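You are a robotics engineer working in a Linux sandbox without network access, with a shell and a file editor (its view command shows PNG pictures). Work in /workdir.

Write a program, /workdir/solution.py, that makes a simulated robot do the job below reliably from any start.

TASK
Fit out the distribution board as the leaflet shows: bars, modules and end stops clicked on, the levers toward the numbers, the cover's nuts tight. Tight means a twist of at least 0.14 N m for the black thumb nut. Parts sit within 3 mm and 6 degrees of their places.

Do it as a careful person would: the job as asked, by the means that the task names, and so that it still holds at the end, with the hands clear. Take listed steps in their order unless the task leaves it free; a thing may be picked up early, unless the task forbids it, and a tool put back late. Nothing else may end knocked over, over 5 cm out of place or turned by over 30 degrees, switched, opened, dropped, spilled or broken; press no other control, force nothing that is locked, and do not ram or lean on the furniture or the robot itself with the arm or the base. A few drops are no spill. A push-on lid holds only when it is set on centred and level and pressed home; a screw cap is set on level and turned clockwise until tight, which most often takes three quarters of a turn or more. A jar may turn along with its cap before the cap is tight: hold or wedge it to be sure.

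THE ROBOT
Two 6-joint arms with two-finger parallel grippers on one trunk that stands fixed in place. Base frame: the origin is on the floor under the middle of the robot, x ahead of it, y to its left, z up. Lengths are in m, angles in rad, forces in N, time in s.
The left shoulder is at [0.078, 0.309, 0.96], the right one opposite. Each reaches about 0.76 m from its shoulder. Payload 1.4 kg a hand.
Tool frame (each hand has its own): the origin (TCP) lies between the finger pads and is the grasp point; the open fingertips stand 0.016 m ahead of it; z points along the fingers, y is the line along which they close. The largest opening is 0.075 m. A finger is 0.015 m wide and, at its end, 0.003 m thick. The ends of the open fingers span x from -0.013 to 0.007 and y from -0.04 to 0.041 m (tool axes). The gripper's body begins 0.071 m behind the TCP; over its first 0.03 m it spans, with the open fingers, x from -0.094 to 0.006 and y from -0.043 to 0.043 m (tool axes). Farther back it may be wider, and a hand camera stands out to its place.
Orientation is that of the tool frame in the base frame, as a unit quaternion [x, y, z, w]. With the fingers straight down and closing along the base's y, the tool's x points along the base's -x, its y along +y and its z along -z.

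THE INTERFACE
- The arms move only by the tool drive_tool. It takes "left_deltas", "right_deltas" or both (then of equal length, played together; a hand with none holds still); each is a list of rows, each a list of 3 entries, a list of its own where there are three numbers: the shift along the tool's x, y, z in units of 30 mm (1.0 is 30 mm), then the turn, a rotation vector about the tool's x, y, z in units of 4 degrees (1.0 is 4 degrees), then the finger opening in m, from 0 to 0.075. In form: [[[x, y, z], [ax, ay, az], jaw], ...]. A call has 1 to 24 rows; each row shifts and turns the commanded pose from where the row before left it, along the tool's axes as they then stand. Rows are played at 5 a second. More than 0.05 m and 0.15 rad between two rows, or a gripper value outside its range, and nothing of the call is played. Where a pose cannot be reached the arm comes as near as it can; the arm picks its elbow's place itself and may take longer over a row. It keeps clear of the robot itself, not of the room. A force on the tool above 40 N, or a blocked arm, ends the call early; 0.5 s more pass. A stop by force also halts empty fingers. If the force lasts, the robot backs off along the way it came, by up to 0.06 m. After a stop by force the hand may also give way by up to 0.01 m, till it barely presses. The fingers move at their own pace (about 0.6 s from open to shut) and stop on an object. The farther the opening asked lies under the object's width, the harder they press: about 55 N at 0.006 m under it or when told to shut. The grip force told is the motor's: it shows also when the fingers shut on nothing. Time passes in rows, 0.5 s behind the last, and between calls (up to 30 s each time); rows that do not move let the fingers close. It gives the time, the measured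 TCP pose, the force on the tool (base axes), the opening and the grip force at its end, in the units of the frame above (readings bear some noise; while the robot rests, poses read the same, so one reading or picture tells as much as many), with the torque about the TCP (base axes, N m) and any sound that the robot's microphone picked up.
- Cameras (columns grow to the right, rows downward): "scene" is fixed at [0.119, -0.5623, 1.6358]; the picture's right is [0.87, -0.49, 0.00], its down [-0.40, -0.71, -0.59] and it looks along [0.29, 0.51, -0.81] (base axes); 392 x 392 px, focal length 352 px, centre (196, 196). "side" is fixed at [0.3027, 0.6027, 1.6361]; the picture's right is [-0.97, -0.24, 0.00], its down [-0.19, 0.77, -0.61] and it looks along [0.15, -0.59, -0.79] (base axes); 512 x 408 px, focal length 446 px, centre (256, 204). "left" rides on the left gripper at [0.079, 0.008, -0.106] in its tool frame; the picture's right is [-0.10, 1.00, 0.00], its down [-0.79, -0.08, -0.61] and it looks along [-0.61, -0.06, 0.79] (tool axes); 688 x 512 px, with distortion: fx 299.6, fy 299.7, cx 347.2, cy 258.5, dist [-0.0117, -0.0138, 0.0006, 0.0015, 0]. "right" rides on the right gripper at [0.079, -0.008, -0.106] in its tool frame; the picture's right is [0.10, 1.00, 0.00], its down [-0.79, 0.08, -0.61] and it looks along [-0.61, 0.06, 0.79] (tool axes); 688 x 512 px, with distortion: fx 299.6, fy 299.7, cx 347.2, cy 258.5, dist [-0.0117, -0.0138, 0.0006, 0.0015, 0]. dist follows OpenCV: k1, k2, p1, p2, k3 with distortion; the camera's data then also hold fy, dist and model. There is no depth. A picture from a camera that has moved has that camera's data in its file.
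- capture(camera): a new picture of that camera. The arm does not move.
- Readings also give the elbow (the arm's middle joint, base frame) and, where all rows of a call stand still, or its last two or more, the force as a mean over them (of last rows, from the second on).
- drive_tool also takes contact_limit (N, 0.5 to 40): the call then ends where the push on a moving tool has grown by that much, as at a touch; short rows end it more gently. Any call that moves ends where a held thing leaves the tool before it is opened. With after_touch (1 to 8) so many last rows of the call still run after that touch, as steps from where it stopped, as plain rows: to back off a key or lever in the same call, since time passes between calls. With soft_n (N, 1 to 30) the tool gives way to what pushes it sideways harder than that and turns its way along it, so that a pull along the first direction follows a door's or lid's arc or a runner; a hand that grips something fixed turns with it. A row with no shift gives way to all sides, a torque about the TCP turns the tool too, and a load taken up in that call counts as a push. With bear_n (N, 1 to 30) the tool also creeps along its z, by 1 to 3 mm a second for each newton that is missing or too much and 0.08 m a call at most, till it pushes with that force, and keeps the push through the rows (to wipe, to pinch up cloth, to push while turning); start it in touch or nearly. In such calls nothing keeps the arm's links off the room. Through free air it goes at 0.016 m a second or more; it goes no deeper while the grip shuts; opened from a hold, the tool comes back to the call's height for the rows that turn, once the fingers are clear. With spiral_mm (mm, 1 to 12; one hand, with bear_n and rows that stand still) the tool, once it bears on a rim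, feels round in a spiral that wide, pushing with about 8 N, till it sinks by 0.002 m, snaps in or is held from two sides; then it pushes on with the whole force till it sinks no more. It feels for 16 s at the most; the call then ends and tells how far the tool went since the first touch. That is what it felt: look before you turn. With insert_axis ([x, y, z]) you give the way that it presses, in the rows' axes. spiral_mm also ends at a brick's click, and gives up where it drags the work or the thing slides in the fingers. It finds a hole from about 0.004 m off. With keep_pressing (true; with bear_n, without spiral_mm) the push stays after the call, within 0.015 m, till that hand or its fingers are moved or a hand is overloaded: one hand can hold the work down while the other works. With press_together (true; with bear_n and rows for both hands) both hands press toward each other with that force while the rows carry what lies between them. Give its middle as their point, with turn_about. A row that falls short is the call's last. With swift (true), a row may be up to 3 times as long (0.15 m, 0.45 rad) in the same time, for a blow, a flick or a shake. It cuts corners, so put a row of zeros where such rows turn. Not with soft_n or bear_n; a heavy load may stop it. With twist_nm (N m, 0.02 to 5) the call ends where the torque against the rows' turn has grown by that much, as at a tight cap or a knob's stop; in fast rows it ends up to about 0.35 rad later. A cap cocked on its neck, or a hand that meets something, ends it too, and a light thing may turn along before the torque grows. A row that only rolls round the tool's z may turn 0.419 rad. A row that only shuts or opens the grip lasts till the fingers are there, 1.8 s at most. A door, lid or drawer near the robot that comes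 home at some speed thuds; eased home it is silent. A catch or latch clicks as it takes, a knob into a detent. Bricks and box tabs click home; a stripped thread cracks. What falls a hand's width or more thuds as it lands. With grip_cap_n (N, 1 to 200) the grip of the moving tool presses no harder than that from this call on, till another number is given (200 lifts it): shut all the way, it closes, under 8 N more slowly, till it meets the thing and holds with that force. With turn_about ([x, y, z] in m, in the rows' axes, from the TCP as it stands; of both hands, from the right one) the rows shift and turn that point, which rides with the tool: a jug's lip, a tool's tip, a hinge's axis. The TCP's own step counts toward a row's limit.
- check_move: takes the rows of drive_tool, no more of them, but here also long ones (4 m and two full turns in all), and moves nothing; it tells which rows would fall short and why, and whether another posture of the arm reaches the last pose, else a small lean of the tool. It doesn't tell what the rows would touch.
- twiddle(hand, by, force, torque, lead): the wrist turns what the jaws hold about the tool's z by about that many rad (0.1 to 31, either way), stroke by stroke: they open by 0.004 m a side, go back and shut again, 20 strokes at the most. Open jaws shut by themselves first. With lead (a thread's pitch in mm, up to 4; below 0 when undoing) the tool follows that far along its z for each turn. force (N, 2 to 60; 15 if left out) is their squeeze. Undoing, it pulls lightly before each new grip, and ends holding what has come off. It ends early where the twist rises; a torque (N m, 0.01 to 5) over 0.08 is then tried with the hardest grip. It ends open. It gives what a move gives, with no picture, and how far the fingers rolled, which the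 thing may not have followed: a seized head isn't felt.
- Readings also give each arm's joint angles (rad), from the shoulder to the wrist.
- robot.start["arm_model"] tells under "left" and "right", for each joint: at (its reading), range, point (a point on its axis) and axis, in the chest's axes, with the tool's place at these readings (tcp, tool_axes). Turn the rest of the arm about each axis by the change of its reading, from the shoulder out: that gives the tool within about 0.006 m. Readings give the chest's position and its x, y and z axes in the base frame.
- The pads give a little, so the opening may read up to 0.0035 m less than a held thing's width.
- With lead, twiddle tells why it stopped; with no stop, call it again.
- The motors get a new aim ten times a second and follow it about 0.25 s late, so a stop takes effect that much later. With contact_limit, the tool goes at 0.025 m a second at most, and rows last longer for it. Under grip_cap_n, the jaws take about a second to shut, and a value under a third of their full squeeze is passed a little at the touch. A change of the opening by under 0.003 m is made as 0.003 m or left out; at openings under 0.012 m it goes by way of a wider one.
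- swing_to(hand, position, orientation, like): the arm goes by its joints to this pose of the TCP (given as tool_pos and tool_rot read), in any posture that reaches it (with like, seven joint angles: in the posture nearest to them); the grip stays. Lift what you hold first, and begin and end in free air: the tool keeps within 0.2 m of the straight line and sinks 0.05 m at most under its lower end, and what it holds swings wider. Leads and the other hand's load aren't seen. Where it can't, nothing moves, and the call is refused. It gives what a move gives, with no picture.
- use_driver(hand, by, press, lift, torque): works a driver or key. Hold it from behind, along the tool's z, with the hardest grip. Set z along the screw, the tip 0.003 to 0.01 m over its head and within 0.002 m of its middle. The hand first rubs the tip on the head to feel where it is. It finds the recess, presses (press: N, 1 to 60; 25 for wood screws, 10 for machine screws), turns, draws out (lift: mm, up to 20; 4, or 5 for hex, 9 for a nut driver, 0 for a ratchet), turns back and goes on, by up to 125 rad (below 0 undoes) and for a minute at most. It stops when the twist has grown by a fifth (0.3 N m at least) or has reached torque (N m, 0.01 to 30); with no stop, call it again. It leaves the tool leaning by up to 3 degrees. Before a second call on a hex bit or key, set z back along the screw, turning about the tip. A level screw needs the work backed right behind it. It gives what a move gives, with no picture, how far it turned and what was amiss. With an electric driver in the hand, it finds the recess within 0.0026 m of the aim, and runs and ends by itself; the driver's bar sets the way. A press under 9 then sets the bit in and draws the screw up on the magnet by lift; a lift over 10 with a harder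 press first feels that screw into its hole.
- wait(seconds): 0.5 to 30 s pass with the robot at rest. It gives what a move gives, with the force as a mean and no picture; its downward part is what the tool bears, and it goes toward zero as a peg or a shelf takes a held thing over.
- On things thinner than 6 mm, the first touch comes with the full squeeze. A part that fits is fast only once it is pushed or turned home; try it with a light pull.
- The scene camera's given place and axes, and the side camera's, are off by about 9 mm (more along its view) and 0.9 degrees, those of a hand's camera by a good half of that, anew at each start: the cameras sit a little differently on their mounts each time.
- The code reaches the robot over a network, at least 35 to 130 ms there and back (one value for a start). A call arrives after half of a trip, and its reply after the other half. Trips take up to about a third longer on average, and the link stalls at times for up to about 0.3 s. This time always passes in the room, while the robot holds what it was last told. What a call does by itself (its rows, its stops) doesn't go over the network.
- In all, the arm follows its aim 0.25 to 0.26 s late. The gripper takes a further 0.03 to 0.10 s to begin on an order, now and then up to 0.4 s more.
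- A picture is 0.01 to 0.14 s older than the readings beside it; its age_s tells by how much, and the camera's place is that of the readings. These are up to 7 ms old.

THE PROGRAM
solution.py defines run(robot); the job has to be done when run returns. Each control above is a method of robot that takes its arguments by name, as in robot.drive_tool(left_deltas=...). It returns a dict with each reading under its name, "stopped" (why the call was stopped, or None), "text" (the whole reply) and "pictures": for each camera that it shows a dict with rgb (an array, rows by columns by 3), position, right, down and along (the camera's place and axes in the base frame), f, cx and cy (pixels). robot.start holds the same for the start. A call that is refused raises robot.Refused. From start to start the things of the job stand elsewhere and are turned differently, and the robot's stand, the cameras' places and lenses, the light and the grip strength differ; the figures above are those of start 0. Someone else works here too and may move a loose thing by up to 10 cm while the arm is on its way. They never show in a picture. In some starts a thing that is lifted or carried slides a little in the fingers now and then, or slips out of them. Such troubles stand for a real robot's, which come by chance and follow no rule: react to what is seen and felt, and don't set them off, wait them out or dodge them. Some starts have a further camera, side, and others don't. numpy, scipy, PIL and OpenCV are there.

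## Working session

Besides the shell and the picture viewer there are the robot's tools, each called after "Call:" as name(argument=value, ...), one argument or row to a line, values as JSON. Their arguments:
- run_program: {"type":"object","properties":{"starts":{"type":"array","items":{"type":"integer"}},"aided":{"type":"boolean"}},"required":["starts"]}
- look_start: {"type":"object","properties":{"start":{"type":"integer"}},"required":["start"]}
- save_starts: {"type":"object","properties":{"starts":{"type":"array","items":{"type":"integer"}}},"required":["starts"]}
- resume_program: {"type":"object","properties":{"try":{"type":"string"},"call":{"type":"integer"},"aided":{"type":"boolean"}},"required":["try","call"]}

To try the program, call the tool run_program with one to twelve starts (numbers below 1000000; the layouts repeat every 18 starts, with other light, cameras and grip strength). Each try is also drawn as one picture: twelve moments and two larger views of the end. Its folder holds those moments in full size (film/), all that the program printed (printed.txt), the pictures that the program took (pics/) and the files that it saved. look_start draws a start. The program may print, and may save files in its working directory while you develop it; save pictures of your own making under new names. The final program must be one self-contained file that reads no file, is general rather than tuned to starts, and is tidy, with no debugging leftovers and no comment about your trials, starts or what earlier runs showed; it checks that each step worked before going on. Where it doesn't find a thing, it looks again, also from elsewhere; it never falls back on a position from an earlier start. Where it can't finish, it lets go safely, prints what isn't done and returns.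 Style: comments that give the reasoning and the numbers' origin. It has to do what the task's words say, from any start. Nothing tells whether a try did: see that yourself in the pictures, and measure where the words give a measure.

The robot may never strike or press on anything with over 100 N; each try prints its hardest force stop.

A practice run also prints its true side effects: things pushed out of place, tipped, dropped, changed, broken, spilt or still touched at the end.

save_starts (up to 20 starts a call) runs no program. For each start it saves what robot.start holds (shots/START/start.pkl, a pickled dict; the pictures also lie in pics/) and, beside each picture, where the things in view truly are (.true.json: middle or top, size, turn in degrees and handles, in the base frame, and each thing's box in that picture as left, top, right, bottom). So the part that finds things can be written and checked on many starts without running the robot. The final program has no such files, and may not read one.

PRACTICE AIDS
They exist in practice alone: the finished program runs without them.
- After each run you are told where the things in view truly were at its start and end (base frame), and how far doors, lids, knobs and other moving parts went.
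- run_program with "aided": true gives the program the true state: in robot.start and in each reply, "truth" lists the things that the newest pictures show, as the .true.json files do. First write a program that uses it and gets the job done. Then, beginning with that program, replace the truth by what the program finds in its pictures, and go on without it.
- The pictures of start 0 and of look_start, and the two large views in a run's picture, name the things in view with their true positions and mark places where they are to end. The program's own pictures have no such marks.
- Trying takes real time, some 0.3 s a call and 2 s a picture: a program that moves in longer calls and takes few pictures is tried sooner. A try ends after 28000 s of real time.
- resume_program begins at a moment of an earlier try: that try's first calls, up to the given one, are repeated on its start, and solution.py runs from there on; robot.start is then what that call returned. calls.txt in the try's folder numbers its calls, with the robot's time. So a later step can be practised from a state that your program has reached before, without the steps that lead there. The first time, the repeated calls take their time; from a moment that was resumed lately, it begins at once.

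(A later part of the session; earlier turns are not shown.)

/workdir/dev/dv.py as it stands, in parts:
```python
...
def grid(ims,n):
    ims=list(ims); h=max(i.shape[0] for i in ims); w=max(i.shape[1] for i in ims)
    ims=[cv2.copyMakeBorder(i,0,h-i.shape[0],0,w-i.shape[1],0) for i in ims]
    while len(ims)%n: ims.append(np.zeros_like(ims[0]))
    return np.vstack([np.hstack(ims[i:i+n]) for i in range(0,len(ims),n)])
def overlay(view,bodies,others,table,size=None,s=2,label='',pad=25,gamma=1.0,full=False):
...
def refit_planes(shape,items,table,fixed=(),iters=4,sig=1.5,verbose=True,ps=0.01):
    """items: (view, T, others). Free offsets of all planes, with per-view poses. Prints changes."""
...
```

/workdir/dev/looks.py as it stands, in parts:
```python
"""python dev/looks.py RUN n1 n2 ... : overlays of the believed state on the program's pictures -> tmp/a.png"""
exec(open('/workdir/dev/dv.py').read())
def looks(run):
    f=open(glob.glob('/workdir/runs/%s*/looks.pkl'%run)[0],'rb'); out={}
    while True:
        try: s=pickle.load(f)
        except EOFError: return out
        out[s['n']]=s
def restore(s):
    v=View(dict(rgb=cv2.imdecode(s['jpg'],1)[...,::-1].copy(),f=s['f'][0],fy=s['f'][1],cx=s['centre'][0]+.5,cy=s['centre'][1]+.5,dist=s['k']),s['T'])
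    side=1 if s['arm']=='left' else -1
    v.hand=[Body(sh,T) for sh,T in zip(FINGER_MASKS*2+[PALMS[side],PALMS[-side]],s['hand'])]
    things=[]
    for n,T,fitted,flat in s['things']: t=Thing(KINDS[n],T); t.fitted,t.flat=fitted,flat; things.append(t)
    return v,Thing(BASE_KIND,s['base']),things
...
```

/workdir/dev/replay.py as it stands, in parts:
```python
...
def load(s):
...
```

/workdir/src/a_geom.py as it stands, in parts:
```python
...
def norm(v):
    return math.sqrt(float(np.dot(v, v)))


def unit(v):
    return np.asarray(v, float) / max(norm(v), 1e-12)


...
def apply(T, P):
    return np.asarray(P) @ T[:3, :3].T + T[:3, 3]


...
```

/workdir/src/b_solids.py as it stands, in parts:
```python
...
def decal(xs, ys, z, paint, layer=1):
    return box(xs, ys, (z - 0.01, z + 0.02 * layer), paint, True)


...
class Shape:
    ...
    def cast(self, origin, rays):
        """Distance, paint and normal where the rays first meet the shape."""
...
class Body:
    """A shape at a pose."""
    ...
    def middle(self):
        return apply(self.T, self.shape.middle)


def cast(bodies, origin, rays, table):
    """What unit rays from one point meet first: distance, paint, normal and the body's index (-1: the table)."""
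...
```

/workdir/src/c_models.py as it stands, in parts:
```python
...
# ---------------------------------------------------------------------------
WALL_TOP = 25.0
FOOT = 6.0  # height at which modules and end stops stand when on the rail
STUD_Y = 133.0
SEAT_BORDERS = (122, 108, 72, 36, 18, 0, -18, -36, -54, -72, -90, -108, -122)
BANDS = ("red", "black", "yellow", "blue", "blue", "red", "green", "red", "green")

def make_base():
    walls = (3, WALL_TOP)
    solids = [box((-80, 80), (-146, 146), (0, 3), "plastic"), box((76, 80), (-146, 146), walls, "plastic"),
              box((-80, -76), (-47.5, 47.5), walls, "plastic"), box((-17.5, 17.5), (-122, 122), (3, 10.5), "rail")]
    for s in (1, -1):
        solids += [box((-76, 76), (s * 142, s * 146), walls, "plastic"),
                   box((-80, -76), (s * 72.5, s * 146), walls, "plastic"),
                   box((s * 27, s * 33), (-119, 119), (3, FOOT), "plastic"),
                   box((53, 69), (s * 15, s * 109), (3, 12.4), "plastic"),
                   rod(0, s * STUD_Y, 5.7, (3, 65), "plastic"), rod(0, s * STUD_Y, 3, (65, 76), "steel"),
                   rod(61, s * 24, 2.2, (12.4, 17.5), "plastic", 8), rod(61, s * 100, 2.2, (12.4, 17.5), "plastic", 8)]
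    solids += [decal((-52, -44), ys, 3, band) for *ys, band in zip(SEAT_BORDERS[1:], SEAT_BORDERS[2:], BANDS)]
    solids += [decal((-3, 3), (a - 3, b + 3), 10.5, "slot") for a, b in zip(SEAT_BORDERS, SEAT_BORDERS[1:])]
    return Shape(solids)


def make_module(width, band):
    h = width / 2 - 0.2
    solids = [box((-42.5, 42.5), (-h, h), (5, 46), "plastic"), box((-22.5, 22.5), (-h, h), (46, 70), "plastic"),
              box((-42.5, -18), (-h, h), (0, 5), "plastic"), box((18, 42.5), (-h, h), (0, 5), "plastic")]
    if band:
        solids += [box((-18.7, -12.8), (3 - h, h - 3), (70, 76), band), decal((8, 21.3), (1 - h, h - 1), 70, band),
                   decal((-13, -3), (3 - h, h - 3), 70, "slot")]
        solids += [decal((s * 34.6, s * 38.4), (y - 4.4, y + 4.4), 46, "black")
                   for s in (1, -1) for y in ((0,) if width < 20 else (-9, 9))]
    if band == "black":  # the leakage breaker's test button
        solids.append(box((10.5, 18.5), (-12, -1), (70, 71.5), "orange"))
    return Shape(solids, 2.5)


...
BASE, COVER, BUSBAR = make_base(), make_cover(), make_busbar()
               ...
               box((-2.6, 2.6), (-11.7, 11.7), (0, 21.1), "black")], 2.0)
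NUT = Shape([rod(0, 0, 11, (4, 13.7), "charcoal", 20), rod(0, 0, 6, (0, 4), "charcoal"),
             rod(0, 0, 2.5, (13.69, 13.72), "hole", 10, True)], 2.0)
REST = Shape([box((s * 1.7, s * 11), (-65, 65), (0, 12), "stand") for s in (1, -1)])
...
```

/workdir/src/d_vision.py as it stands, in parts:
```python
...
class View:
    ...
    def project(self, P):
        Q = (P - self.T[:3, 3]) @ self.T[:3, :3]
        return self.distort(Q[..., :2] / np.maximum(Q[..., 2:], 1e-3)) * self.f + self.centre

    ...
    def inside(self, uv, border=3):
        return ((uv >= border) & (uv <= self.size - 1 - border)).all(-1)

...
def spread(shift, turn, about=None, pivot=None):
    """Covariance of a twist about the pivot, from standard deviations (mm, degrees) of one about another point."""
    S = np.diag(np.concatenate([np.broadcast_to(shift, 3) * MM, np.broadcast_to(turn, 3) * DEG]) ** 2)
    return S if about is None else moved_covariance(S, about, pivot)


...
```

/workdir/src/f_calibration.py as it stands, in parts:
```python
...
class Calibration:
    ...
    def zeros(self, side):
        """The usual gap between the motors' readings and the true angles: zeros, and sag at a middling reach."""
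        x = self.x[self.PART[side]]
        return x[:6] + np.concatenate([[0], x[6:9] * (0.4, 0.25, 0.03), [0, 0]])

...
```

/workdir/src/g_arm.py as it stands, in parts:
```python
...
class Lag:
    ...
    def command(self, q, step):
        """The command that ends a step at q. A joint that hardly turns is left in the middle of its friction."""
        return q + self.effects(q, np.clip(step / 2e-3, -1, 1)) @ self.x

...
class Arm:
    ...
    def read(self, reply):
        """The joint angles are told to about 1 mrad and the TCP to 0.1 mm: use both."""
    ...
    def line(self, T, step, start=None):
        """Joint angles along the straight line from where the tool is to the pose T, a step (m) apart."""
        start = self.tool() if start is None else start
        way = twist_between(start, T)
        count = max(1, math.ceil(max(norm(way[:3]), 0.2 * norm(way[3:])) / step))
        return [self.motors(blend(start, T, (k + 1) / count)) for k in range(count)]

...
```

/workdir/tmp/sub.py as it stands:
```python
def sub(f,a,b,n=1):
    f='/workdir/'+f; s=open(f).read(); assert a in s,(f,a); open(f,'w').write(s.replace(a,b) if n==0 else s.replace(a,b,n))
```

```bash
cd /workdir; for s in 0 5 7; do echo; grep -n "turned\|nut at" runs/034_start$s/log.txt | tail -7 | cut -c1-170; done; sed -n '/turned 1965\|turned 2[01]/,$p' runs/034_start0/log.txt | grep -v "anchor\|File\|~~" | head -40 | cut -c1-150; cat runs/034_start0/printed.txt | tail -5 | cut -c1-300; cat runs/034_start5/calls.txt | tail -12 | cut -c1-200
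```

```text
158:   * turned 1885 torque 0.10 [-2.379  0.774  1.63 ] [ 3.6 -2.2 -0.5] trail [ -3. -22.  20.  -6.  -5. -16.] w 20.9 16.3
159:   * turned 1970 torque 0.15 [-1.585  1.221  1.961] [-5.3 -1.9 -2.5] trail [ -3.  14.  -6.  30.  -4. -11.] w 20.9 16.8
162:   * nut at [-1.439 -0.456  1.093] 0.69 [0.485 0.093 0.818] [-47.0]
164:   * turned 2055 torque 0.13 [-1.845  0.766  0.64 ] [ 7.1 -4.3 -0.1] trail [ -4. -20.  10.  10.  -7. -14.] w 21.1 16.2
165:   * turned 2140 torque 0.15 [-1.682  0.472  0.688] [-12.6   1.5   0. ] trail [ -4.  12.  -9.  35.  -3. -11.] w 21.1 16.6
168:   * nut at [-1.36  -0.268  1.144] 0.70 [0.485 0.093 0.817] [145.0]
170:   * turned 2225 torque 0.25 [-3.658  1.38   0.876] [ 4.7 -3.2 -0.1] trail [ -3. -19.   5.   6.  -5. -20.] w 20.6 16.5

158:   * nut at [-2.069 -0.076  2.246] 0.77 [0.485 0.093 0.818] [-48.0]
160:   * turned 1962 torque 0.15 [-0.646  0.113  3.353] [ 5.3 -2.9 -0.6] trail [  0.   4.  -8.  21.   4. -11.] w 20.9 16.9
161:   * turned 2045 torque 0.07 [-0.318  0.763  2.636] [-7.8  2.8  0.3] trail [ -4.  16. -18.  28.  14.  -9.] w 21.1 17.7
164:   * nut at [-2.079 -0.273  1.35 ] 0.70 [0.485 0.093 0.817] [149.0]
166:   * turned 2127 torque 0.11 [-0.539 -0.462  1.955] [ 2.  -1.4  0.9] trail [  0.   3. -11.  24.   6. -10.] w 20.9 15.9
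167:   * turned 2210 torque 0.26 [0.059 1.13  1.652] [-8.6  3.8  0.2] trail [ -3.  21. -29.  38.  13. -22.] w 21.3 17.6
170:   * nut at [-2.004 -0.435  1.399] 0.74 [0.485 0.093 0.817] [1.0]

182:   * nut at [-2.506  0.124  2.038] 0.85 [0.485 0.093 0.817] [-155.0]
185:   * turned 2075 torque 0.06 [-0.39  -2.856  6.832] [12.6 -5.6 -0.2] trail [  0. -12.  21.   4.   9. -11.] w 20.7 15.9
186:   * turned 2150 torque 0.10 [-0.905 -0.443  6.571] [12.9 -6.7  0.5] trail [ -3. -14.  19.  -1.  13.   2.] w 20.7 15.6
189:   * nut at [-2.375  0.144  1.487] 0.83 [0.485 0.093 0.817] [55.0]
191:   * turned 2225 torque 0.21 [-2.473  1.017  2.805] [-9.1  2.9 -1. ] trail [  3. -16.  14.   2.   3.  -8.] w 20.7 16.4
192:   * turned 2300 torque 0.21 [0.798 1.914 3.848] [ 2.  -1.1 -1.7] trail [  1. -20.  22.   4.   9. -16.] w 21.0 17.0
195:   * nut at [-2.472  0.172  1.419] 0.84 [0.485 0.093 0.817] [16.0]
   * turned 2055 torque 0.13 [-1.845  0.766  0.64 ] [ 7.1 -4.3 -0.1] trail [ -4. -20.  10.  10.  -7. -14.] w 21.1 16.2
   * turned 2140 torque 0.15 [-1.682  0.472  0.688] [-12.6   1.5   0. ] trail [ -4.  12.  -9.  35.  -3. -11.] w 21.1 16.6
   [look 178 left]
   * nut at [-1.36  -0.268  1.144] 0.70 [0.485 0.093 0.817] [145.0]
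   * shut 20.9
   * turned 2225 torque 0.25 [-3.658  1.38   0.876] [ 4.7 -3.2 -0.1] trail [ -3. -19.   5.   6.  -5. -20.] w 20.6 16.5
   [call 182 drive_tool] stopped in row 14 (left hand): the held thing left the tool; the commanded pose is now the measured one {'stopped in row 14 (
thumb nut: the left arm was stopped: stopped in row 14 (left hand): the held thing left the tool; the commanded pose is now the measured one
PLAN thumb nut piL11/22 fiL10/22 0.7 t=353 call 183 cpu 51
   [look 186 left]
   locate thumb nut edges 0.84/82 colours 0.62 shown 1.00 [-0.559  1.386  0.859] [-0.509  1.301 -1.852]
   [look 188 left]
   locate thumb nut edges 0.79/76 colours 0.76 shown 1.00 [-0.172  0.796  0.181] [-0.187  0.181 -2.182]
   settle 3 [0.135 1.418 0.368] miss 1.4 room 0.53 [ 1.8 -1.8  0. ]
   closed 20.9 on 22.0 miss [ 0.643  0.319 -0.338]
   held thumb nut edges 0.81/0 colours 0.82 shown 0.97 [0.5 0.1 0.5][ 0.1 -0.2 -0. ] wide 0.81 [0.5 0.1 0.5][ 0.4 -0.5 -0. ]
   [look 194 left]
PLAN thumb nut fiL9/22 0.4 t=371 call 194 cpu 53
   held thumb nut edges 0.75/0 colours 0.80 shown 0.97 [0.7 0.3 0.7][ 0.  -1.7  0. ] wide 0.76 [0.8 0.3 0.7][ 0.1 -2.9  0.1]
   [look 196 left]
   settle 3 [-2.529  2.298 -9.608] miss 4.5 room 0.39 [ -0.3   0.6 -11.3]
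   [call 200 drive_tool] stopped in row 1 (left hand): the held thing left the tool; the commanded pose is now the measured one {'stopped in row 1 (le
thumb nut: the thumb nut has slipped from the left hand
PLAN thumb nut piR30/22 seR30/22 piL10/22 fiL10/22 2.0 t=379 call 200 cpu 57
   [look 204 right]
   locate thumb nut edges 0.00/0 colours 0.00 shown 0.00 [0. 0. 0.] [0. 0. 0.]
   locate thumb nut edges 0.00/0 colours 0.00 shown 0.00 [0. 0. 0.] [0. 0. 0.]
thumb nut: the thumb nut is not where it was
   reconsidered leakage breaker leakage breaker 1.5587125657507797
SURVEY
  blue breaker [ 0.589 -0.289  0.778] 1.71
  blue breaker [0.346 0.204 0.778] 1.66
  green breaker [ 0.418 -0.336  0.778] 1.65
  yellow breaker [0.577 0.154 0.778] 1.61
  red breaker [ 0.456 -0.247  0.778] 1.59
  red breaker [0.445 0.136 0.778] 1.57
  green breaker [0.475 0.21  0.778] 1.55
  busbar [0.315 0.071 0.743] 1.15
  green bar [ 0.354 -0.226  0.746] 1.59
  blue bar [0.532 0.264 0.746] 1.56
EXC
174 315.6 s drive_tool
175 315.7 s capture
176 317.4 s drive_tool
177 320.5 s drive_tool
178 323.7 s drive_tool
179 325.5 s drive_tool
180 330.9 s drive_tool
181 330.9 s capture
182 331.8 s drive_tool
183 333.1 s drive_tool
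184 333.2 s capture
185 336.4 s drive_tool
```

```bash
cd /workdir; cat > tmp/m1.py <<'EOF'
exec(open('/workdir/dev/dv.py').read())
import matplotlib
EOF
python tmp/m1.py 2>&1 | tail -1; cat > tmp/m1.py <<'EOF'
exec(open('/workdir/dev/dv.py').read())
def moves(run):
    f=open('/workdir/runs/%s/moves.pkl'%run,'rb'); out=[]
    while True:
        try: out.append(pickle.load(f))
        except EOFError: return out
if __name__=='__main__':
  M=moves(sys.argv[1]); a,b=int(sys.argv[2]),int(sys.argv[3])
  for m in M:
    if a<=m['n']<=b:
        c=m['cmds'][-1]; r=lambda v:' '.join('%5.0f'%x for x in v*1e3)
        print(m['n'],'%-8s'%[w for w in m['who'] if w not in('follow','play')][0][:8],'%2d'%len(m['cmds']),'| off0',r(np.clip(c-m['before'],-.999,.999)),'| off1',r(c-m['after']),'| bias',r(m['x'][:6])[6:],'| fr',r(m['x'][6:12])[6:])
EOF
python tmp/m1.py 034_start7 60 135
```

```text
ModuleNotFoundError: No module named 'matplotlib'
60 rise      4 | off0     0   -79   -79   105    -1    -3 | off1     0   -16   -17    17    -3    -3 | bias    -9   -12   -12    -1    -3 | fr    26     8    15     5     7
62 travel   16 | off0  -999  -435    41   761   522   668 | off1    -8   -14    -0    18     6     5 | bias    -1   -10    -9    -1    -3 | fr    26     7    15     6     7
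63 travel   16 | off0   771   159   513  -733  -198  -944 | off1     8    10    13   -15    -1    -2 | bias    -5     0     0     0     0 | fr    16     9     9     7     5
65 descend   9 | off0    12   174    98  -260     2   -19 | off1     1    16    -1    -5     0    -5 | bias    -5     1    -1     3    -0 | fr    15     9     9     5     5
67 settle    1 | off0    -4    -8   -17    16    -0   -10 | off1    -0    -6   -12     5     2    -5 | bias    -5     1    -1     3    -0 | fr    15     9     9     5     5
68 settle    1 | off0     1    -3   -14   -16     4    -3 | off1    -0    -3    -9    -5     2    -5 | bias    -5    -1    -2     3    -1 | fr    15    10     9     5     5
69 settle    1 | off0    -1    -4    10    14     1    -7 | off1    -2    -4    -1    11    -1    -4 | bias    -5     0    -1     3    -1 | fr    15     9     7     5     5
70 set_jaw   1 | off0    -2    -4    -1    11    -1    -4 | off1    -1    -3    -2    11    -0    -3 | bias    -5     0     0     3    -0 | fr    15     9     7     5     5
71 rise      4 | off0    -0  -114   -42   133     3    -1 | off1     4   -11   -14     9     5    -0 | bias    -5     0     0     3    -0 | fr    15     9     7     5     5
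73 travel   10 | off0   214   542  -999   602    40   226 | off1     7    15    -5     5    12     7 | bias    -1    -0     1     3    -0 | fr    13     9     7     5     5
75 settle    1 | off0    11     5    -8    11     4     1 | off1     4     5    -6     7     3     1 | bias    -0     0    -0     5     0 | fr    13     9     7     6     5
76 settle    1 | off0    -2     6     5     5     3     3 | off1    -0     5     5    -3     2     2 | bias    -0     0     0     5     0 | fr    13     9     7     6     5
77 settle    1 | off0     2     6     4   -13     2     1 | off1     2     6     4   -12     4     1 | bias    -0     0     0     5     0 | fr    13     9     7     6     5
78 descend   2 | off0     2    35    36   -51     5     2 | off1     2    20     5    -8     4     1 | bias    -0     0    -1     5     0 | fr    13     9     8     6     5
80 settle    1 | off0    -2     6    19   -23    -3    -3 | off1    -1     8    -1    -4    -2    -2 | bias    -0     0    -1     5     0 | fr    13     9     8     6     5
81 settle    1 | off0    -0     5   -21    12     0    -1 | off1     2     5    -4    -1    -0    -1 | bias    -0     0     0     5     0 | fr    13     9     7     6     5
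82 settle    1 | off0     4     6    20   -15    -2    -0 | off1     2     6     0    -0    -1     0 | bias    -0     2     2     5     0 | fr    13     9     7     6     5
83 settle    1 | off0    -1     3   -20    17     1     0 | off1     1     3   -19    13     0     1 | bias    -0     3     3     5     0 | fr    14     9     7     6     5
84 fit_nut   3 | off0     1    31   -17     2     2     1 | off1     1    21    -3    -1     2    -1 | bias    -0     0     2     5     0 | fr    13     9     7     6     5
85 fit_nut   2 | off0     0    28    15    -3    -6    -0 | off1    -1    20    12     2    -9    -0 | bias    -0     0     2     5     0 | fr    13     9     7     6     5
86 set_jaw   1 | off0    -1    20    12     2    -9    -0 | off1     0    21    12     3    -7     2 | bias    -0     0     2     5     0 | fr    13     9     7     6     5
87 fit_nut   4 | off0     7   -26    31    62   -11  -438 | off1     1    -8     3    16     1   -13 | bias    -0     0     2     5     0 | fr    13     9     7     6     5
88 fit_nut   4 | off0    -4   -23    31    66    24  -455 | off1    -0   -11     8    13     9    -8 | bias    -0     0     2     5     0 | fr    13     9     7     6     5
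89 set_jaw   1 | off0    -0   -11     8    13     9    -8 | off1    -1   -10    -1    16     9    -8 | bias    -0     0     2     5     0 | fr    13     9     7     6     5
90 fit_nut  21 | off0   -56    18   -48  -148   230   999 | off1    -4   -15     2    12     5     9 | bias    -0     0     2     5     0 | fr    13     9     7     6     5
92 settle    1 | off0    -8   -19   -19    15   -10    11 | off1    -3   -16    -4    -1    -6     9 | bias    -2    -0     4     2    -0 | fr    14     9     7     6     5
93 settle    1 | off0     3    -1    20   -14    -3    12 | off1     2    -2     6    -4    -3     9 | bias    -1     3     5     1     1 | fr    13     9     7     6     6
94 set_jaw   1 | off0     2    -2     6    -4    -3     9 | off1    -0    -2    -6    16     9     0 | bias    -1    -0     3     1     2 | fr    14     7     7     6     6
95 fit_nut  12 | off0    45   -11   -16    36  -171  -999 | off1     2   -17    -1    19    -3    -6 | bias    -1    -0     3     1     2 | fr    14     7     7     6     6
96 fit_nut  12 | off0    10   -50    56   171   -35  -999 | off1     2   -24     6    24     5    -7 | bias    -1    -0     3     1     2 | fr    14     7     7     6     6
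97 set_jaw   1 | off0     2   -24     6    24     5    -7 | off1    -0   -21     4    21     4    -5 | bias    -1    -0     3     1     2 | fr    14     7     7     6     6
98 fit_nut  21 | off0   -58     8   -48  -140   225   999 | off1    -3   -17     1     9    10     7 | bias    -1    -0     3     1     2 | fr    14     7     7     6     6
100 settle    1 | off0     1    -7   -16    13    11    -4 | off1    -1    -6   -17    13     5    -4 | bias    -2     0     3     3     2 | fr    14     7     7     6     6
101 settle    1 | off0    -1    -6   -26    16    -3    -1 | off1    -1    -6    -3     2    -0    -0 | bias    -4    -5     4     1     2 | fr    14     8     7     6     6
102 set_jaw   1 | off0    -1    -6    -3     2    -0    -0 | off1    -0    -6    -3     6     1    -1 | bias    -4    -5     4     3     2 | fr    14     8     7     5     6
103 fit_nut  12 | off0    47   -14    14    10  -176  -999 | off1     1   -12    10     8     6   -15 | bias    -4    -5     4     3     2 | fr    14     8     7     5     6
104 fit_nut  12 | off0     9   -45    67   160   -28  -999 | off1    -1   -10     3    13    16   -15 | bias    -4    -5     4     3     2 | fr    14     8     7     5     6
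105 set_jaw   1 | off0    -1   -10     3    13    16   -15 | off1    -0   -11     3    10    16    -2 | bias    -4    -5     4     3     2 | fr    14     8     7     5     6
106 fit_nut  21 | off0   -58    18   -49  -151   237   999 | off1    -5   -20     0     7     4     9 | bias    -4    -5     4     3     2 | fr    14     8     7     5     6
108 settle    1 | off0    -5    -8   -15    -6    -7     8 | off1    -3    -8    -6    -2    -5     9 | bias    -5    -5     4     0     2 | fr    14     8     7     5     6
109 settle    1 | off0     1    -6    14    11    -2    11 | off1    -0    -6     8     7    -2     9 | bias    -5    -1     5     1     2 | fr    14     8     7     5     6
110 set_jaw   1 | off0    -0    -6     8     7    -2     9 | off1    -5    -6     4    12     2     0 | bias    -5    -2     4     1     3 | fr    14     7     7     5     6
111 fit_nut  12 | off0    40   -16     2    16  -178  -999 | off1     3   -14     2    13     3   -10 | bias    -5    -2     4     1     3 | fr    14     7     7     5     6
112 fit_nut  12 | off0    10   -47    57   166   -32  -999 | off1     2   -19     6    18    10    -4 | bias    -5    -2     4     1     3 | fr    14     7     7     5     6
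113 set_jaw   1 | off0     2   -19     6    18    10    -4 | off1     1   -19     4    13     6    -3 | bias    -5    -2     4     1     3 | fr    14     7     7     5     6
114 fit_nut  21 | off0   -56    10   -48  -147   227   999 | off1    -3   -19     9    -5     6     8 | bias    -5    -2     4     1     3 | fr    14     7     7     5     6
116 settle    1 | off0    -1    -3    15   -22     1    -2 | off1    -1    -4     9    -6     5     1 | bias    -4     0     3     1     3 | fr    14     7     7     5     6
117 set_jaw   1 | off0    -1    -4     9    -6     5     1 | off1    -3    -5     7    -1     6    -1 | bias    -4     0     2     1     5 | fr    14     7     7     5     6
118 fit_nut  12 | off0    43   -15     2    20  -175  -999 | off1     5   -20    11     7     5   -10 | bias    -4     0     2     1     5 | fr    14     7     7     5     6
119 fit_nut  12 | off0    12   -53    67   160   -29  -999 | off1     2   -21    10    12    11    -5 | bias    -4     0     2     1     5 | fr    14     7     7     5     6
120 set_jaw   1 | off0     2   -21    10    12    11    -5 | off1     1   -21     9    10    10    -4 | bias    -4     0     2     1     5 | fr    14     7     7     5     6
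121 fit_nut  21 | off0   -57     8   -44  -150   231   999 | off1    -5   -19    12    -0     4     5 | bias    -4     0     2     1     5 | fr    14     7     7     5     6
123 settle    1 | off0    -3    -5    15    -9    -4    -7 | off1    -3    -5     9    -5    -1    -4 | bias    -4     4     6    -1     4 | fr    14     7     7     5     6
124 settle    1 | off0    -5    -6    -7    -6     5    -5 | off1    -4    -4    -8    -4     2    -7 | bias    -4     3     4     3     4 | fr    14     7     7     5     6
125 set_jaw   1 | off0    -4    -4    -8    -4     2    -7 | off1    -4    -5     3    -7     3    -6 | bias    -4     1     4     3     3 | fr    14     8     7     5     6
126 fit_nut  12 | off0    44   -14    15    11  -179  -999 | off1     4   -13    17     6     7   -14 | bias    -4     1     4     3     3 | fr    14     8     7     5     6
127 fit_nut  12 | off0    12   -46    73   159   -28  -999 | off1    -3   -16    17     2    13    -6 | bias    -4     1     4     3     3 | fr    14     8     7     5     6
128 set_jaw   1 | off0    -3   -16    17     2    13    -6 | off1    -0   -16    10     4    15    -3 | bias    -4     1     4     3     3 | fr    14     8     7     5     6
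129 fit_nut  21 | off0   -57    14   -43  -155   236   999 | off1    -6   -20    12     1     2     6 | bias    -4     1     4     3     3 | fr    14     8     7     5     6
131 settle    1 | off0    -6    -6     3    -6    -5    -5 | off1    -5    -6     2    -6    -3    -2 | bias    -5     4     7     3     2 | fr    14     8     7     5     6
132 settle    1 | off0    -3    -8     3   -10    -3     6 | off1    -6    -9     6   -10    -4     4 | bias    -5     4     5     2     3 | fr    14     8     7     5     6
133 set_jaw   1 | off0    -6    -9     6   -10    -4     4 | off1    -3    -9     7    -6     3     4 | bias    -6     5     3     2     3 | fr    14     8     7     5     6
134 fit_nut  12 | off0    44   -19    19    10  -176  -999 | off1     2   -16    18     7     8   -11 | bias    -6     5     3     2     3 | fr    14     8     7     5     6
135 fit_nut  12 | off0    10   -49    73   160   -27  -999 | off1    -2   -19    17     8    12    -9 | bias    -6     5     3     2     3 | fr    14     8     7     5     6
```

```bash
cd /workdir; cat > tmp/m2.py <<'EOF'
__name__='x'
exec(open('/workdir/tmp/m1.py').read())
runs=[p.split('/')[3] for p in sorted(glob.glob('/workdir/runs/*/moves.pkl'))]
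W=420; ims=[np.full((W,W,3),255,np.uint8) for _ in range(6)]
cols=[(255,0,0),(0,160,0),(0,0,255),(0,160,160),(160,0,160),(160,160,0),(0,0,0),(100,100,100)]
for r in runs:
    c=cols[int(r.split('start')[1])%8]
    for m in moves(r):
        if len(m['cmds'])==1 and 'settle' in m['who']:
            lag=Lag(m['side']); lag.x=m['x']; mid=lag.command(m['before'],np.zeros(6))-m['before']
            o0=m['cmds'][-1]-m['before']-mid; mv=m['after']-m['before']
            for j in range(6): cv2.circle(ims[j],(int(W/2+o0[j]*5e3),int(W/2-mv[j]*5e3)),2,c,-1)
for j,im in enumerate(ims):
    for k in range(-40,41,10):
        cv2.line(im,(W//2+5*k,0),(W//2+5*k,W),(200,200,200)); cv2.line(im,(0,W//2+5*k),(W,W//2+5*k),(200,200,200))
    cv2.putText(im,'j%d'%(j+1),(5,20),0,0.7,(0,0,0))
cv2.imwrite('tmp/a.png',grid(ims,3))
EOF
python tmp/m2.py
```

```text
(no output)
```

View /workdir/tmp/a.png

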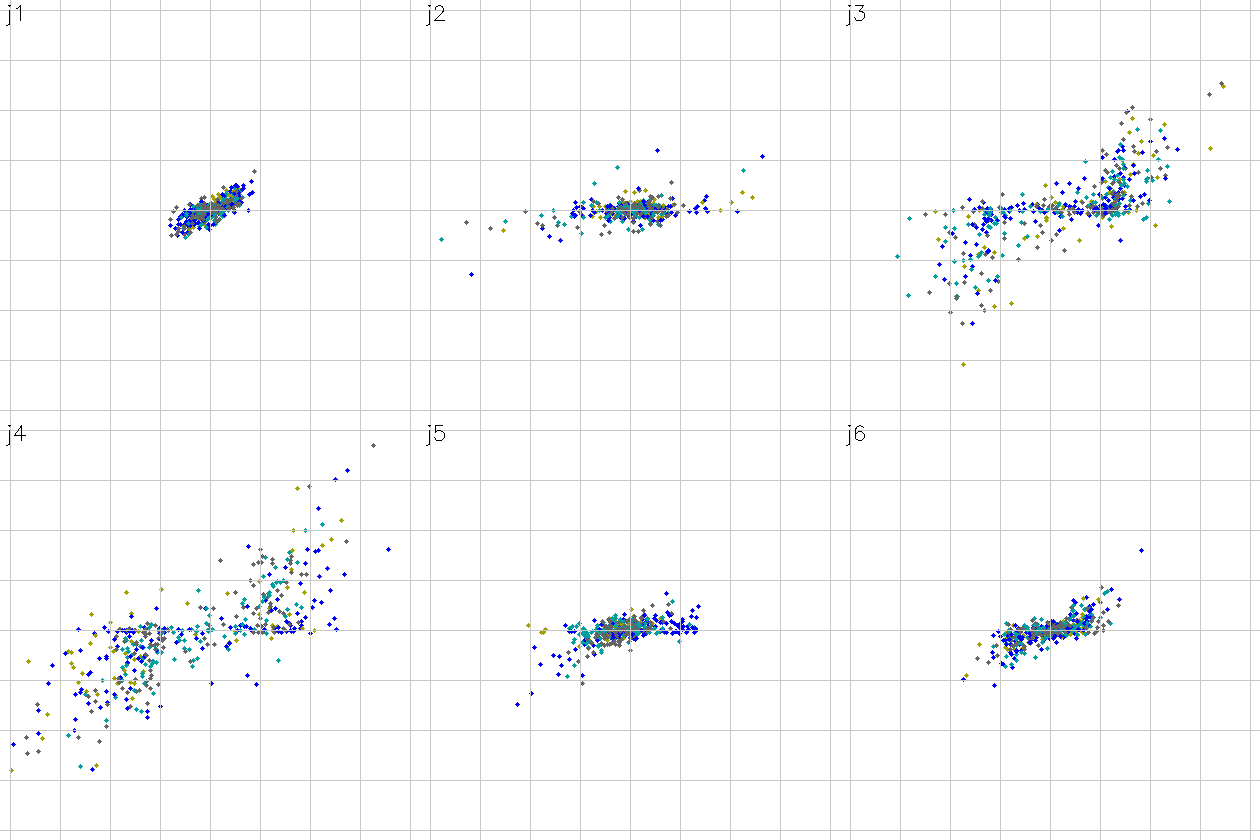

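```bash
cd /workdir; grep -h "ray" runs/034_start*/log.txt | cut -c40-260; cat > tmp/n3.py <<'EOF'
exec(open('/workdir/dev/looks.py').read().split("if __name__")[0])
items=[]; ims=[]
for run in ('034_start0','034_start5','034_start7'):
    L=looks(run)
    ns=[n for n in sorted(L) if 85<n<175]
    for n in ns[::3]:
        v,base,things=restore(L[n])
        nuts=[t for t in things if t.shape is NUT]; t=max(nuts,key=lambda t:t.T[1,3])
        items.append((v,t.T,[base]+[o for o in things if o is not t]))
        if n in (ns[0],ns[9]): 
            uv=v.project(t.middle()[None])[0].astype(int); ims.append(cv2.resize(v.rgb[uv[1]-45:uv[1]+45,uv[0]-45:uv[0]+45][::-1,::-1,::-1],None,fx=5,fy=5,interpolation=cv2.INTER_CUBIC))
cv2.imwrite('tmp/a.png',grid([(255*(i/255.)**.6).astype('u1') for i in ims],3))
refit_planes(NUT,items,TABLE,fixed=[],ps=0.002)
EOF
python tmp/n3.py
```

```text
{'name': 'board cover', 'centre': [0.486, -0.04, 0.797], 'size': [0.292, 0.16, 0.061], 'yaw': -90.0, 'tilt': 0, 'foot_top_z': [0.767, 0.828]}]
{'name': 'board cover', 'centre': [0.486, -0.04, 0.797], 'size': [0.292, 0.16, 0.061], 'yaw': -90.0, 'tilt': 0, 'foot_top_z': [0.767, 0.828]}]
{'name': 'board cover', 'centre': [0.486, -0.04, 0.797], 'size': [0.292, 0.16, 0.061], 'yaw': -90.0, 'tilt': 0, 'foot_top_z': [0.767, 0.828]}]
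0 charcoal rod centre [-0.  -0.1] dr -0.0 top 13.6
1 charcoal rod centre [-0.  -0.1] dr 0.1 top 4.0
2 hole rod centre [-0. -0.] dr 0.7 top 13.7
```

View /workdir/tmp/a.png

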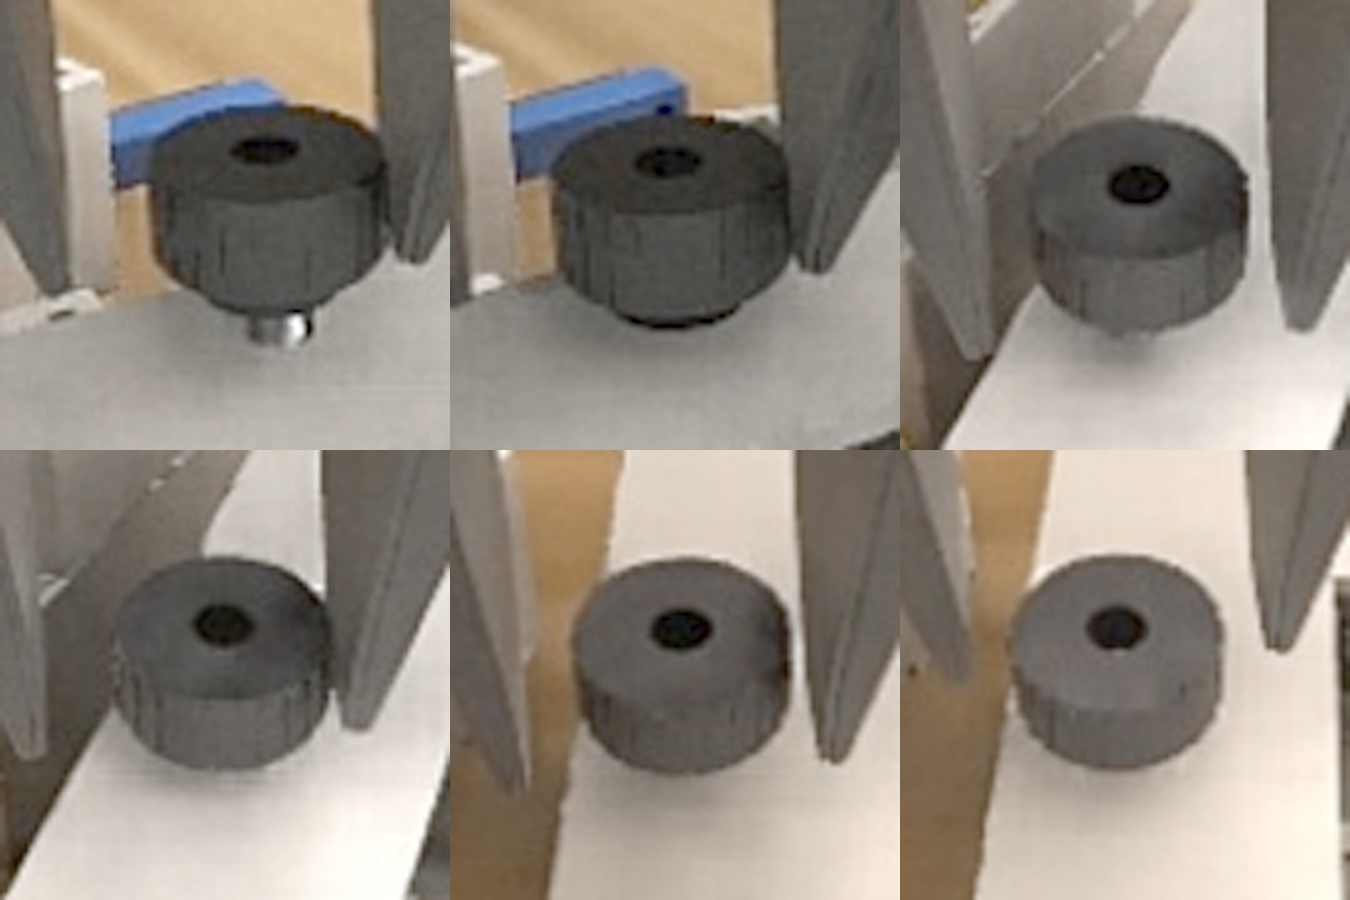

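```bash
cd /workdir; cat > tmp/n4.py <<'EOF'
exec(open('/workdir/dev/looks.py').read().split("if __name__")[0])
items=[]; ims=[]
L=looks('031_start0'); ns=sorted(L)
for n in ns:
    v,base,things=restore(L[n])
    for s in (1,-1):
        p=apply(base.T,np.array([0,s*133,70])*MM); d=norm(p-v.T[:3,3]); uv=v.project(p[None])
        if d<0.2 and v.inside(uv,50)[0] and (p-v.T[:3,3])@v.T[:3,2]>0.6*d:
            others=things+v.hand
            if cast(others,v.T[:3,3],unit(p-v.T[:3,3])[None],TABLE)[0][0]>d:
                items.append((v,base.T,things,s,n,d))
print([(i[4],i[3],round(i[5],2)) for i in items])
items.sort(key=lambda i:i[5])
for v,T,things,s,n,d in items[:40:5]:
    b=Body(Shape([rod(0,s*133,5.7,(55,65),'plastic'),rod(0,s*133,3,(65,76),'steel')]),T)
    ims.append(overlay(v,[b],[],TABLE,size=(340,400),pad=15,label='%d %d'%(n,s)))
cv2.imwrite('tmp/a.png',grid(ims,4))
refit_planes(BASE,[i[:3] for i in items[:24]],TABLE,fixed=[],ps=0.0003)
EOF
python tmp/n4.py | cut -c1-400 | head -32
```

```text
[(55, 1, 0.19), (70, 1, 0.2), (112, -1, 0.11), (135, -1, 0.11), (179, -1, 0.1), (181, -1, 0.1), (185, -1, 0.05), (191, -1, 0.08), (194, -1, 0.11), (238, 1, 0.13), (243, 1, 0.11), (253, 1, 0.14), (319, 1, 0.16), (325, 1, 0.13), (422, -1, 0.06), (447, -1, 0.07), (487, -1, 0.08), (496, -1, 0.08), (538, -1, 0.1), (547, -1, 0.1), (554, -1, 0.1), (563, -1, 0.1), (569, -1, 0.1), (578, -1, 0.1), (587, -1,
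 0 plastic  x  -79.8?   80.0? y -146.2?  146.0? z   -0.3?    3.0?
 1 plastic  x   75.9    79.7  y -145.8   146.5? z    3.7    25.7 
 2 plastic  x  -80.0   -75.7  y  -48.1?   48.4? z    4.4    25.9 
 3 rail     x  -17.9    17.4  y -122.0   122.0? z    3.7    11.5 
 4 plastic  x  -76.0?   76.8? y  141.8?  146.4? z    3.0?   26.2?
 5 plastic  x  -81.0   -75.9  y   72.2?  146.0? z    3.0?   25.3 
 6 plastic  x   27.1    32.7  y -118.5?  119.0? z    3.4?    6.4?
 7 plastic  x   53.0?   68.8  y   15.3?  109.0? z    3.5?   12.3?
8 plastic rod centre [ -0. 133.] dr 0.0 top 65.0
9 steel rod centre [  0.1 132.8] dr 0.6 top 74.5
10 plastic rod centre [61. 24.] dr 0.0 top 17.5
11 plastic rod centre [ 61. 100.] dr 0.0 top 17.5
12 plastic  x  -76.7    75.7  y -146.1  -142.2  z    2.9    24.6 
13 plastic  x  -80.0   -76.0  y -145.9   -72.4  z    1.6    25.7 
14 plastic  x  -33.1   -27.0  y -118.4?  119.0? z    3.1?    6.2?
15 plastic  x   53.6    69.1  y -108.5   -14.8? z    2.8    12.6 
16 plastic rod centre [  -0.1 -133. ] dr -0.0 top 66.1
17 steel rod centre [  -0.1 -133.2] dr -0.1 top 76.0
18 plastic rod centre [ 61. -24.] dr 0.0 top 17.5
19 plastic rod centre [  61. -100.] dr 0.0 top 17.5
20 red      x  -52.0?  -44.0? y   72.0?  108.0? z    3.0     3.0 
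21 black    x  -52.0?  -44.0? y   36.0?   72.0? z    3.0     3.0 
22 yellow   x  -52.0?  -44.0? y   18.0?   36.0? z    3.0     3.0 
23 blue     x  -52.0?  -44.0? y   -0.0?   18.0? z    3.0     3.0 
24 blue     x  -52.0?  -44.0? y  -18.0?    0.0? z    3.0     3.0 
25 red      x  -52.5   -44.5  y  -35.5   -18.0? z    3.0     3.0 
26 green    x  -52.5   -44.6  y  -53.3   -35.1  z    3.0     3.0 
27 red      x  -52.5   -44.7  y  -70.8   -53.3  z    3.0     3.0 
28 green    x  -52.6   -44.7  y  -90.0   -70.8  z    3.0     3.0 
29 slot     x   -3.0?    3.0? y  111.0?  119.0? z   10.5    10.5 
30 slot     x   -3.0?    3.0? y   75.0?  105.0? z   10.5    10.5 
```

View /workdir/tmp/a.png

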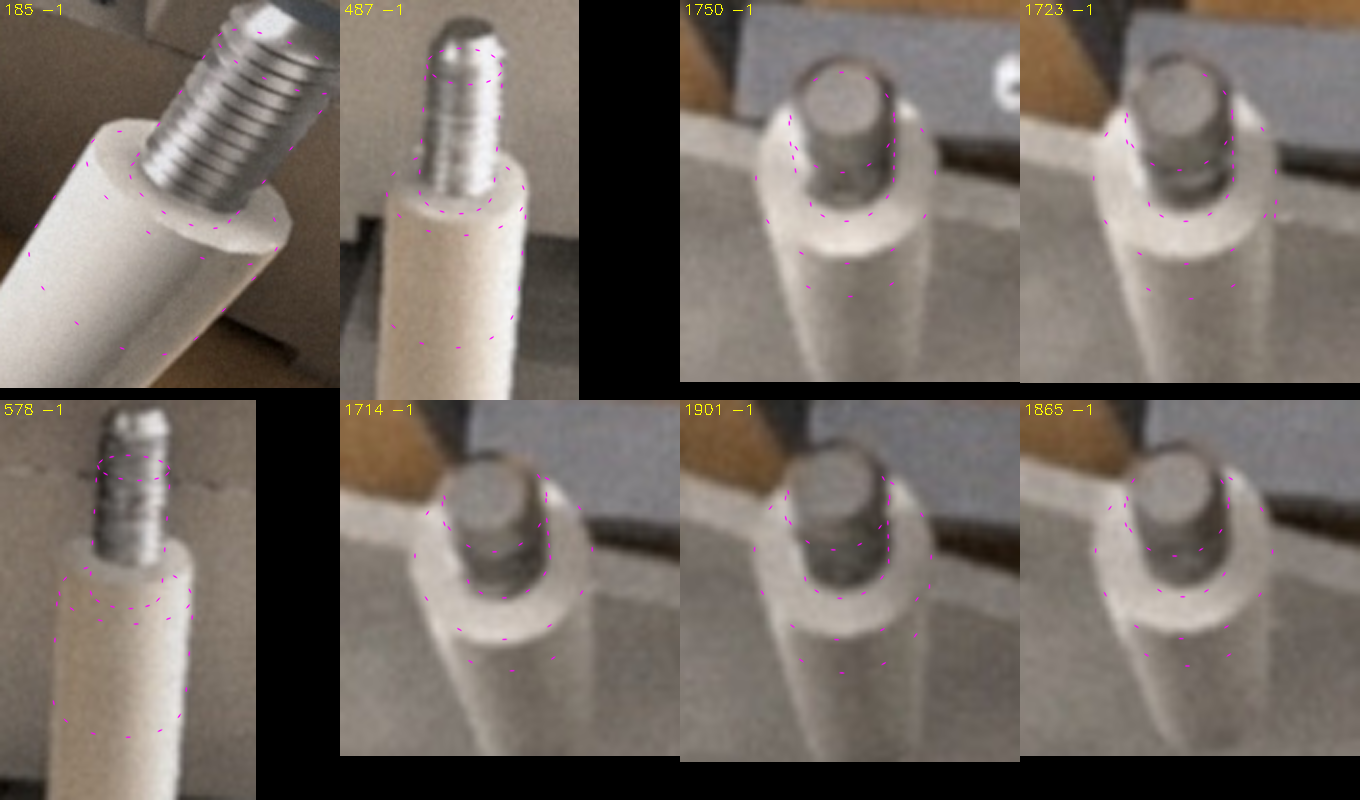

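```bash
cd /workdir; cp -r src backup/src_02; cat > tmp/e.py <<'EOF'
exec(open('tmp/sub.py').read())
f='src/c_models.py'
sub(f,'''WALL_TOP = 25.0
FOOT = 6.0 ''','''FLOOR, RAIL_TOP, WALL_TOP, POST_TOP = 4.0, 11.5, 26.0, 67.0
FOOT = 6.5 ''')
s=open(f).read()
a=s.index('def make_base'); b=s.index('def make_module')
s=s[:a]+'''def make_base():
    walls = (FLOOR, WALL_TOP)
    solids = [box((-80, 80), (-146, 146), (0, FLOOR), "plastic"), box((76, 80), (-146, 146), walls, "plastic"),
              box((-80, -76), (-48, 48), walls, "plastic"), box((-17.5, 17.5), (-122, 122), (FLOOR, RAIL_TOP), "rail")]
    for s in (1, -1):
        solids += [box((-76, 76), (s * 142, s * 146), walls, "plastic"),
                   box((-80, -76), (s * 72, s * 146), walls, "plastic"),
                   box((s * 27, s * 33), (-119, 119), (FLOOR, FOOT), "plastic"),
                   box((53, 69), (s * 15, s * 109), (FLOOR, 13), "plastic"),
                   rod(0, s * STUD_Y, 5.7, (FLOOR, POST_TOP), "plastic"), rod(0, s * STUD_Y, 2.9, (POST_TOP, 79.5), "steel"),
                   rod(61, s * 24, 2.2, (13, 18.5), "plastic", 8), rod(61, s * 100, 2.2, (13, 18.5), "plastic", 8)]
    solids += [decal((-52, -44), ys, FLOOR, band) for *ys, band in zip(SEAT_BORDERS[1:], SEAT_BORDERS[2:], BANDS)]
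    solids += [decal((-3, 3), (a - 3, b + 3), RAIL_TOP, "slot") for a, b in zip(SEAT_BORDERS, SEAT_BORDERS[1:])]
    return Shape(solids)


'''+s[b:]
s=s.replace('''NUT = Shape([rod(0, 0, 11, (4, 13.7), "charcoal", 20), rod(0, 0, 6, (0, 4), "charcoal"),
             rod(0, 0, 2.5, (13.69, 13.72), "hole", 10, True)], 2.0)''','''NUT = Shape([rod(0, 0, 11, (4, 13.8), "charcoal", 20), rod(0, 0, 6, (0, 4), "charcoal"),
             rod(0, 0, 3.2, (13.79, 13.82), "hole", 10, True)], 2.0)''')
open(f,'w').write(s)
EOF
python tmp/e.py; grep -n "WALL_TOP\|FOOT" src/*.py | grep -v c_models | cut -c1-170; cat > tmp/n5.py <<'EOF'
exec(open('/workdir/dev/looks.py').read().split("if __name__")[0])
items=[]
for run in ('031_start0','032_start3','032_start5','034_start7'):
  L=looks(run); ns=[n for n in sorted(L) if n<400][::2] if run[2]=='1' else sorted(L)[:4]
  for n in ns:
    v,base,things=restore(L[n])
    if any(t.fitted and t.shape is COVER for t in things): continue
    f=fit(v,[base],things,TABLE,base.T[:3,3],spread(2,.5),True)
    if f.score>0.55 and f.count>200: items.append((v,f.move@base.T,things))
print(len(items))
refit_planes(BASE,items,TABLE,fixed=[(0,Z)],ps=0.003)
EOF
python tmp/n5.py | cut -c1-400 | head -42
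```

```text
src/m_seats.py:5:          ("main switch", (0, 90, FOOT)), ("leakage breaker", (0, 54, FOOT))]
src/m_seats.py:6:         + [(band + " breaker", (0, 27 - 18 * k, FOOT)) for k, band in enumerate(BANDS[2:])]
src/m_seats.py:7:         + [("blank module", (0, -99, FOOT)), ("end stop", (0, 115, FOOT)), ("end stop", (0, -115, FOOT)),
src/m_seats.py:8:            ("busbar", (-36.5, -27, FOOT + 46 - 7.4)), ("cover", (0, 0, WALL_TOP)),
33
 0 plastic  x  -79.7    79.9  y -145.5   145.8  z    0.0     4.0 
 1 plastic  x   76.1    80.1  y -145.3   145.6  z    3.5    25.3 
 2 plastic  x  -79.9   -75.6  y  -47.6    47.0  z    4.4    25.9 
 3 rail     x  -17.8    17.7  y -122.1   121.9  z    4.4    11.2 
 4 plastic  x  -76.6    76.7  y  142.0   145.8  z    3.9    25.9 
 5 plastic  x  -79.9   -75.6  y   72.5   145.9  z    4.4    25.9 
 6 plastic  x   27.3    32.7  y -119.5   119.5  z    3.0     6.2 
 7 plastic  x   53.5    68.7  y   15.3   108.9  z    3.5    13.0 
8 plastic rod centre [  0.  132.9] dr 0.0 top 66.9
9 steel rod centre [ -0.1 132.9] dr 0.1 top 79.5
10 plastic rod centre [60.9 24. ] dr 0.2 top 19.1
11 plastic rod centre [ 60.9 100. ] dr 0.4 top 19.1
12 plastic  x  -76.6    76.1? y -145.9  -142.0  z    3.9    25.8 
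13 plastic  x  -79.9   -75.6  y -145.8   -72.8  z    2.5    25.9 
14 plastic  x  -32.7   -27.1  y -119.8   119.7  z    3.7     6.5 
15 plastic  x   53.4    68.7  y -108.8   -15.2  z    3.5    13.1 
16 plastic rod centre [   0.2 -132.8] dr -0.0 top 66.8
17 steel rod centre [   0.1 -132.9] dr 0.1 top 79.2
18 plastic rod centre [ 60.9 -24.1] dr 0.0 top 19.1
19 plastic rod centre [  61.  -100.1] dr 0.3 top 18.6
20 red      x  -52.0   -44.2  y   72.6   107.9  z    4.0     4.0 
21 black    x  -51.9   -44.3  y   35.4    72.6  z    4.0     4.0 
22 yellow   x  -52.0   -44.0  y   18.7    35.4  z    4.0     4.0 
23 blue     x  -51.9   -44.2  y   -0.0?   18.7  z    4.0     4.0 
24 blue     x  -51.9   -44.2  y  -18.2     0.0? z    4.0     4.0 
25 red      x  -51.9   -44.2  y  -35.8   -18.2  z    4.0     4.0 
26 green    x  -51.9   -44.1  y  -54.3   -35.8  z    4.0     4.0 
27 red      x  -51.9   -44.2  y  -71.5   -54.4  z    4.0     4.0 
28 green    x  -51.9   -44.1  y  -90.7   -71.6  z    4.0     4.0 
29 slot     x   -3.1     2.9  y  110.9   118.9  z   11.5    11.5 
30 slot     x   -3.1     2.9  y   75.0   104.9  z   11.5    11.5 
31 slot     x   -3.1     2.8  y   39.0    68.9  z   11.5    11.5 
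32 slot     x   -3.1     2.8  y   21.0    33.0  z   11.5    11.5 
33 slot     x   -3.1     2.9  y    3.0    15.0  z   11.5    11.5 
34 slot     x   -3.1     2.9  y  -15.0    -3.0  z   11.5    11.5 
35 slot     x   -3.1     2.9  y  -33.0   -21.1  z   11.5    11.5 
36 slot     x   -3.1     2.9  y  -50.9   -39.0  z   11.5    11.5 
37 slot     x   -3.0     2.9  y  -68.9   -57.0  z   11.5    11.5 
38 slot     x   -3.0     2.9  y  -86.9   -75.0  z   11.5    11.5 
39 slot     x   -3.0     2.9  y -104.9   -93.0  z   11.5    11.5 
40 slot     x   -3.0     2.9  y -118.9  -110.9  z   11.5    11.5 
```

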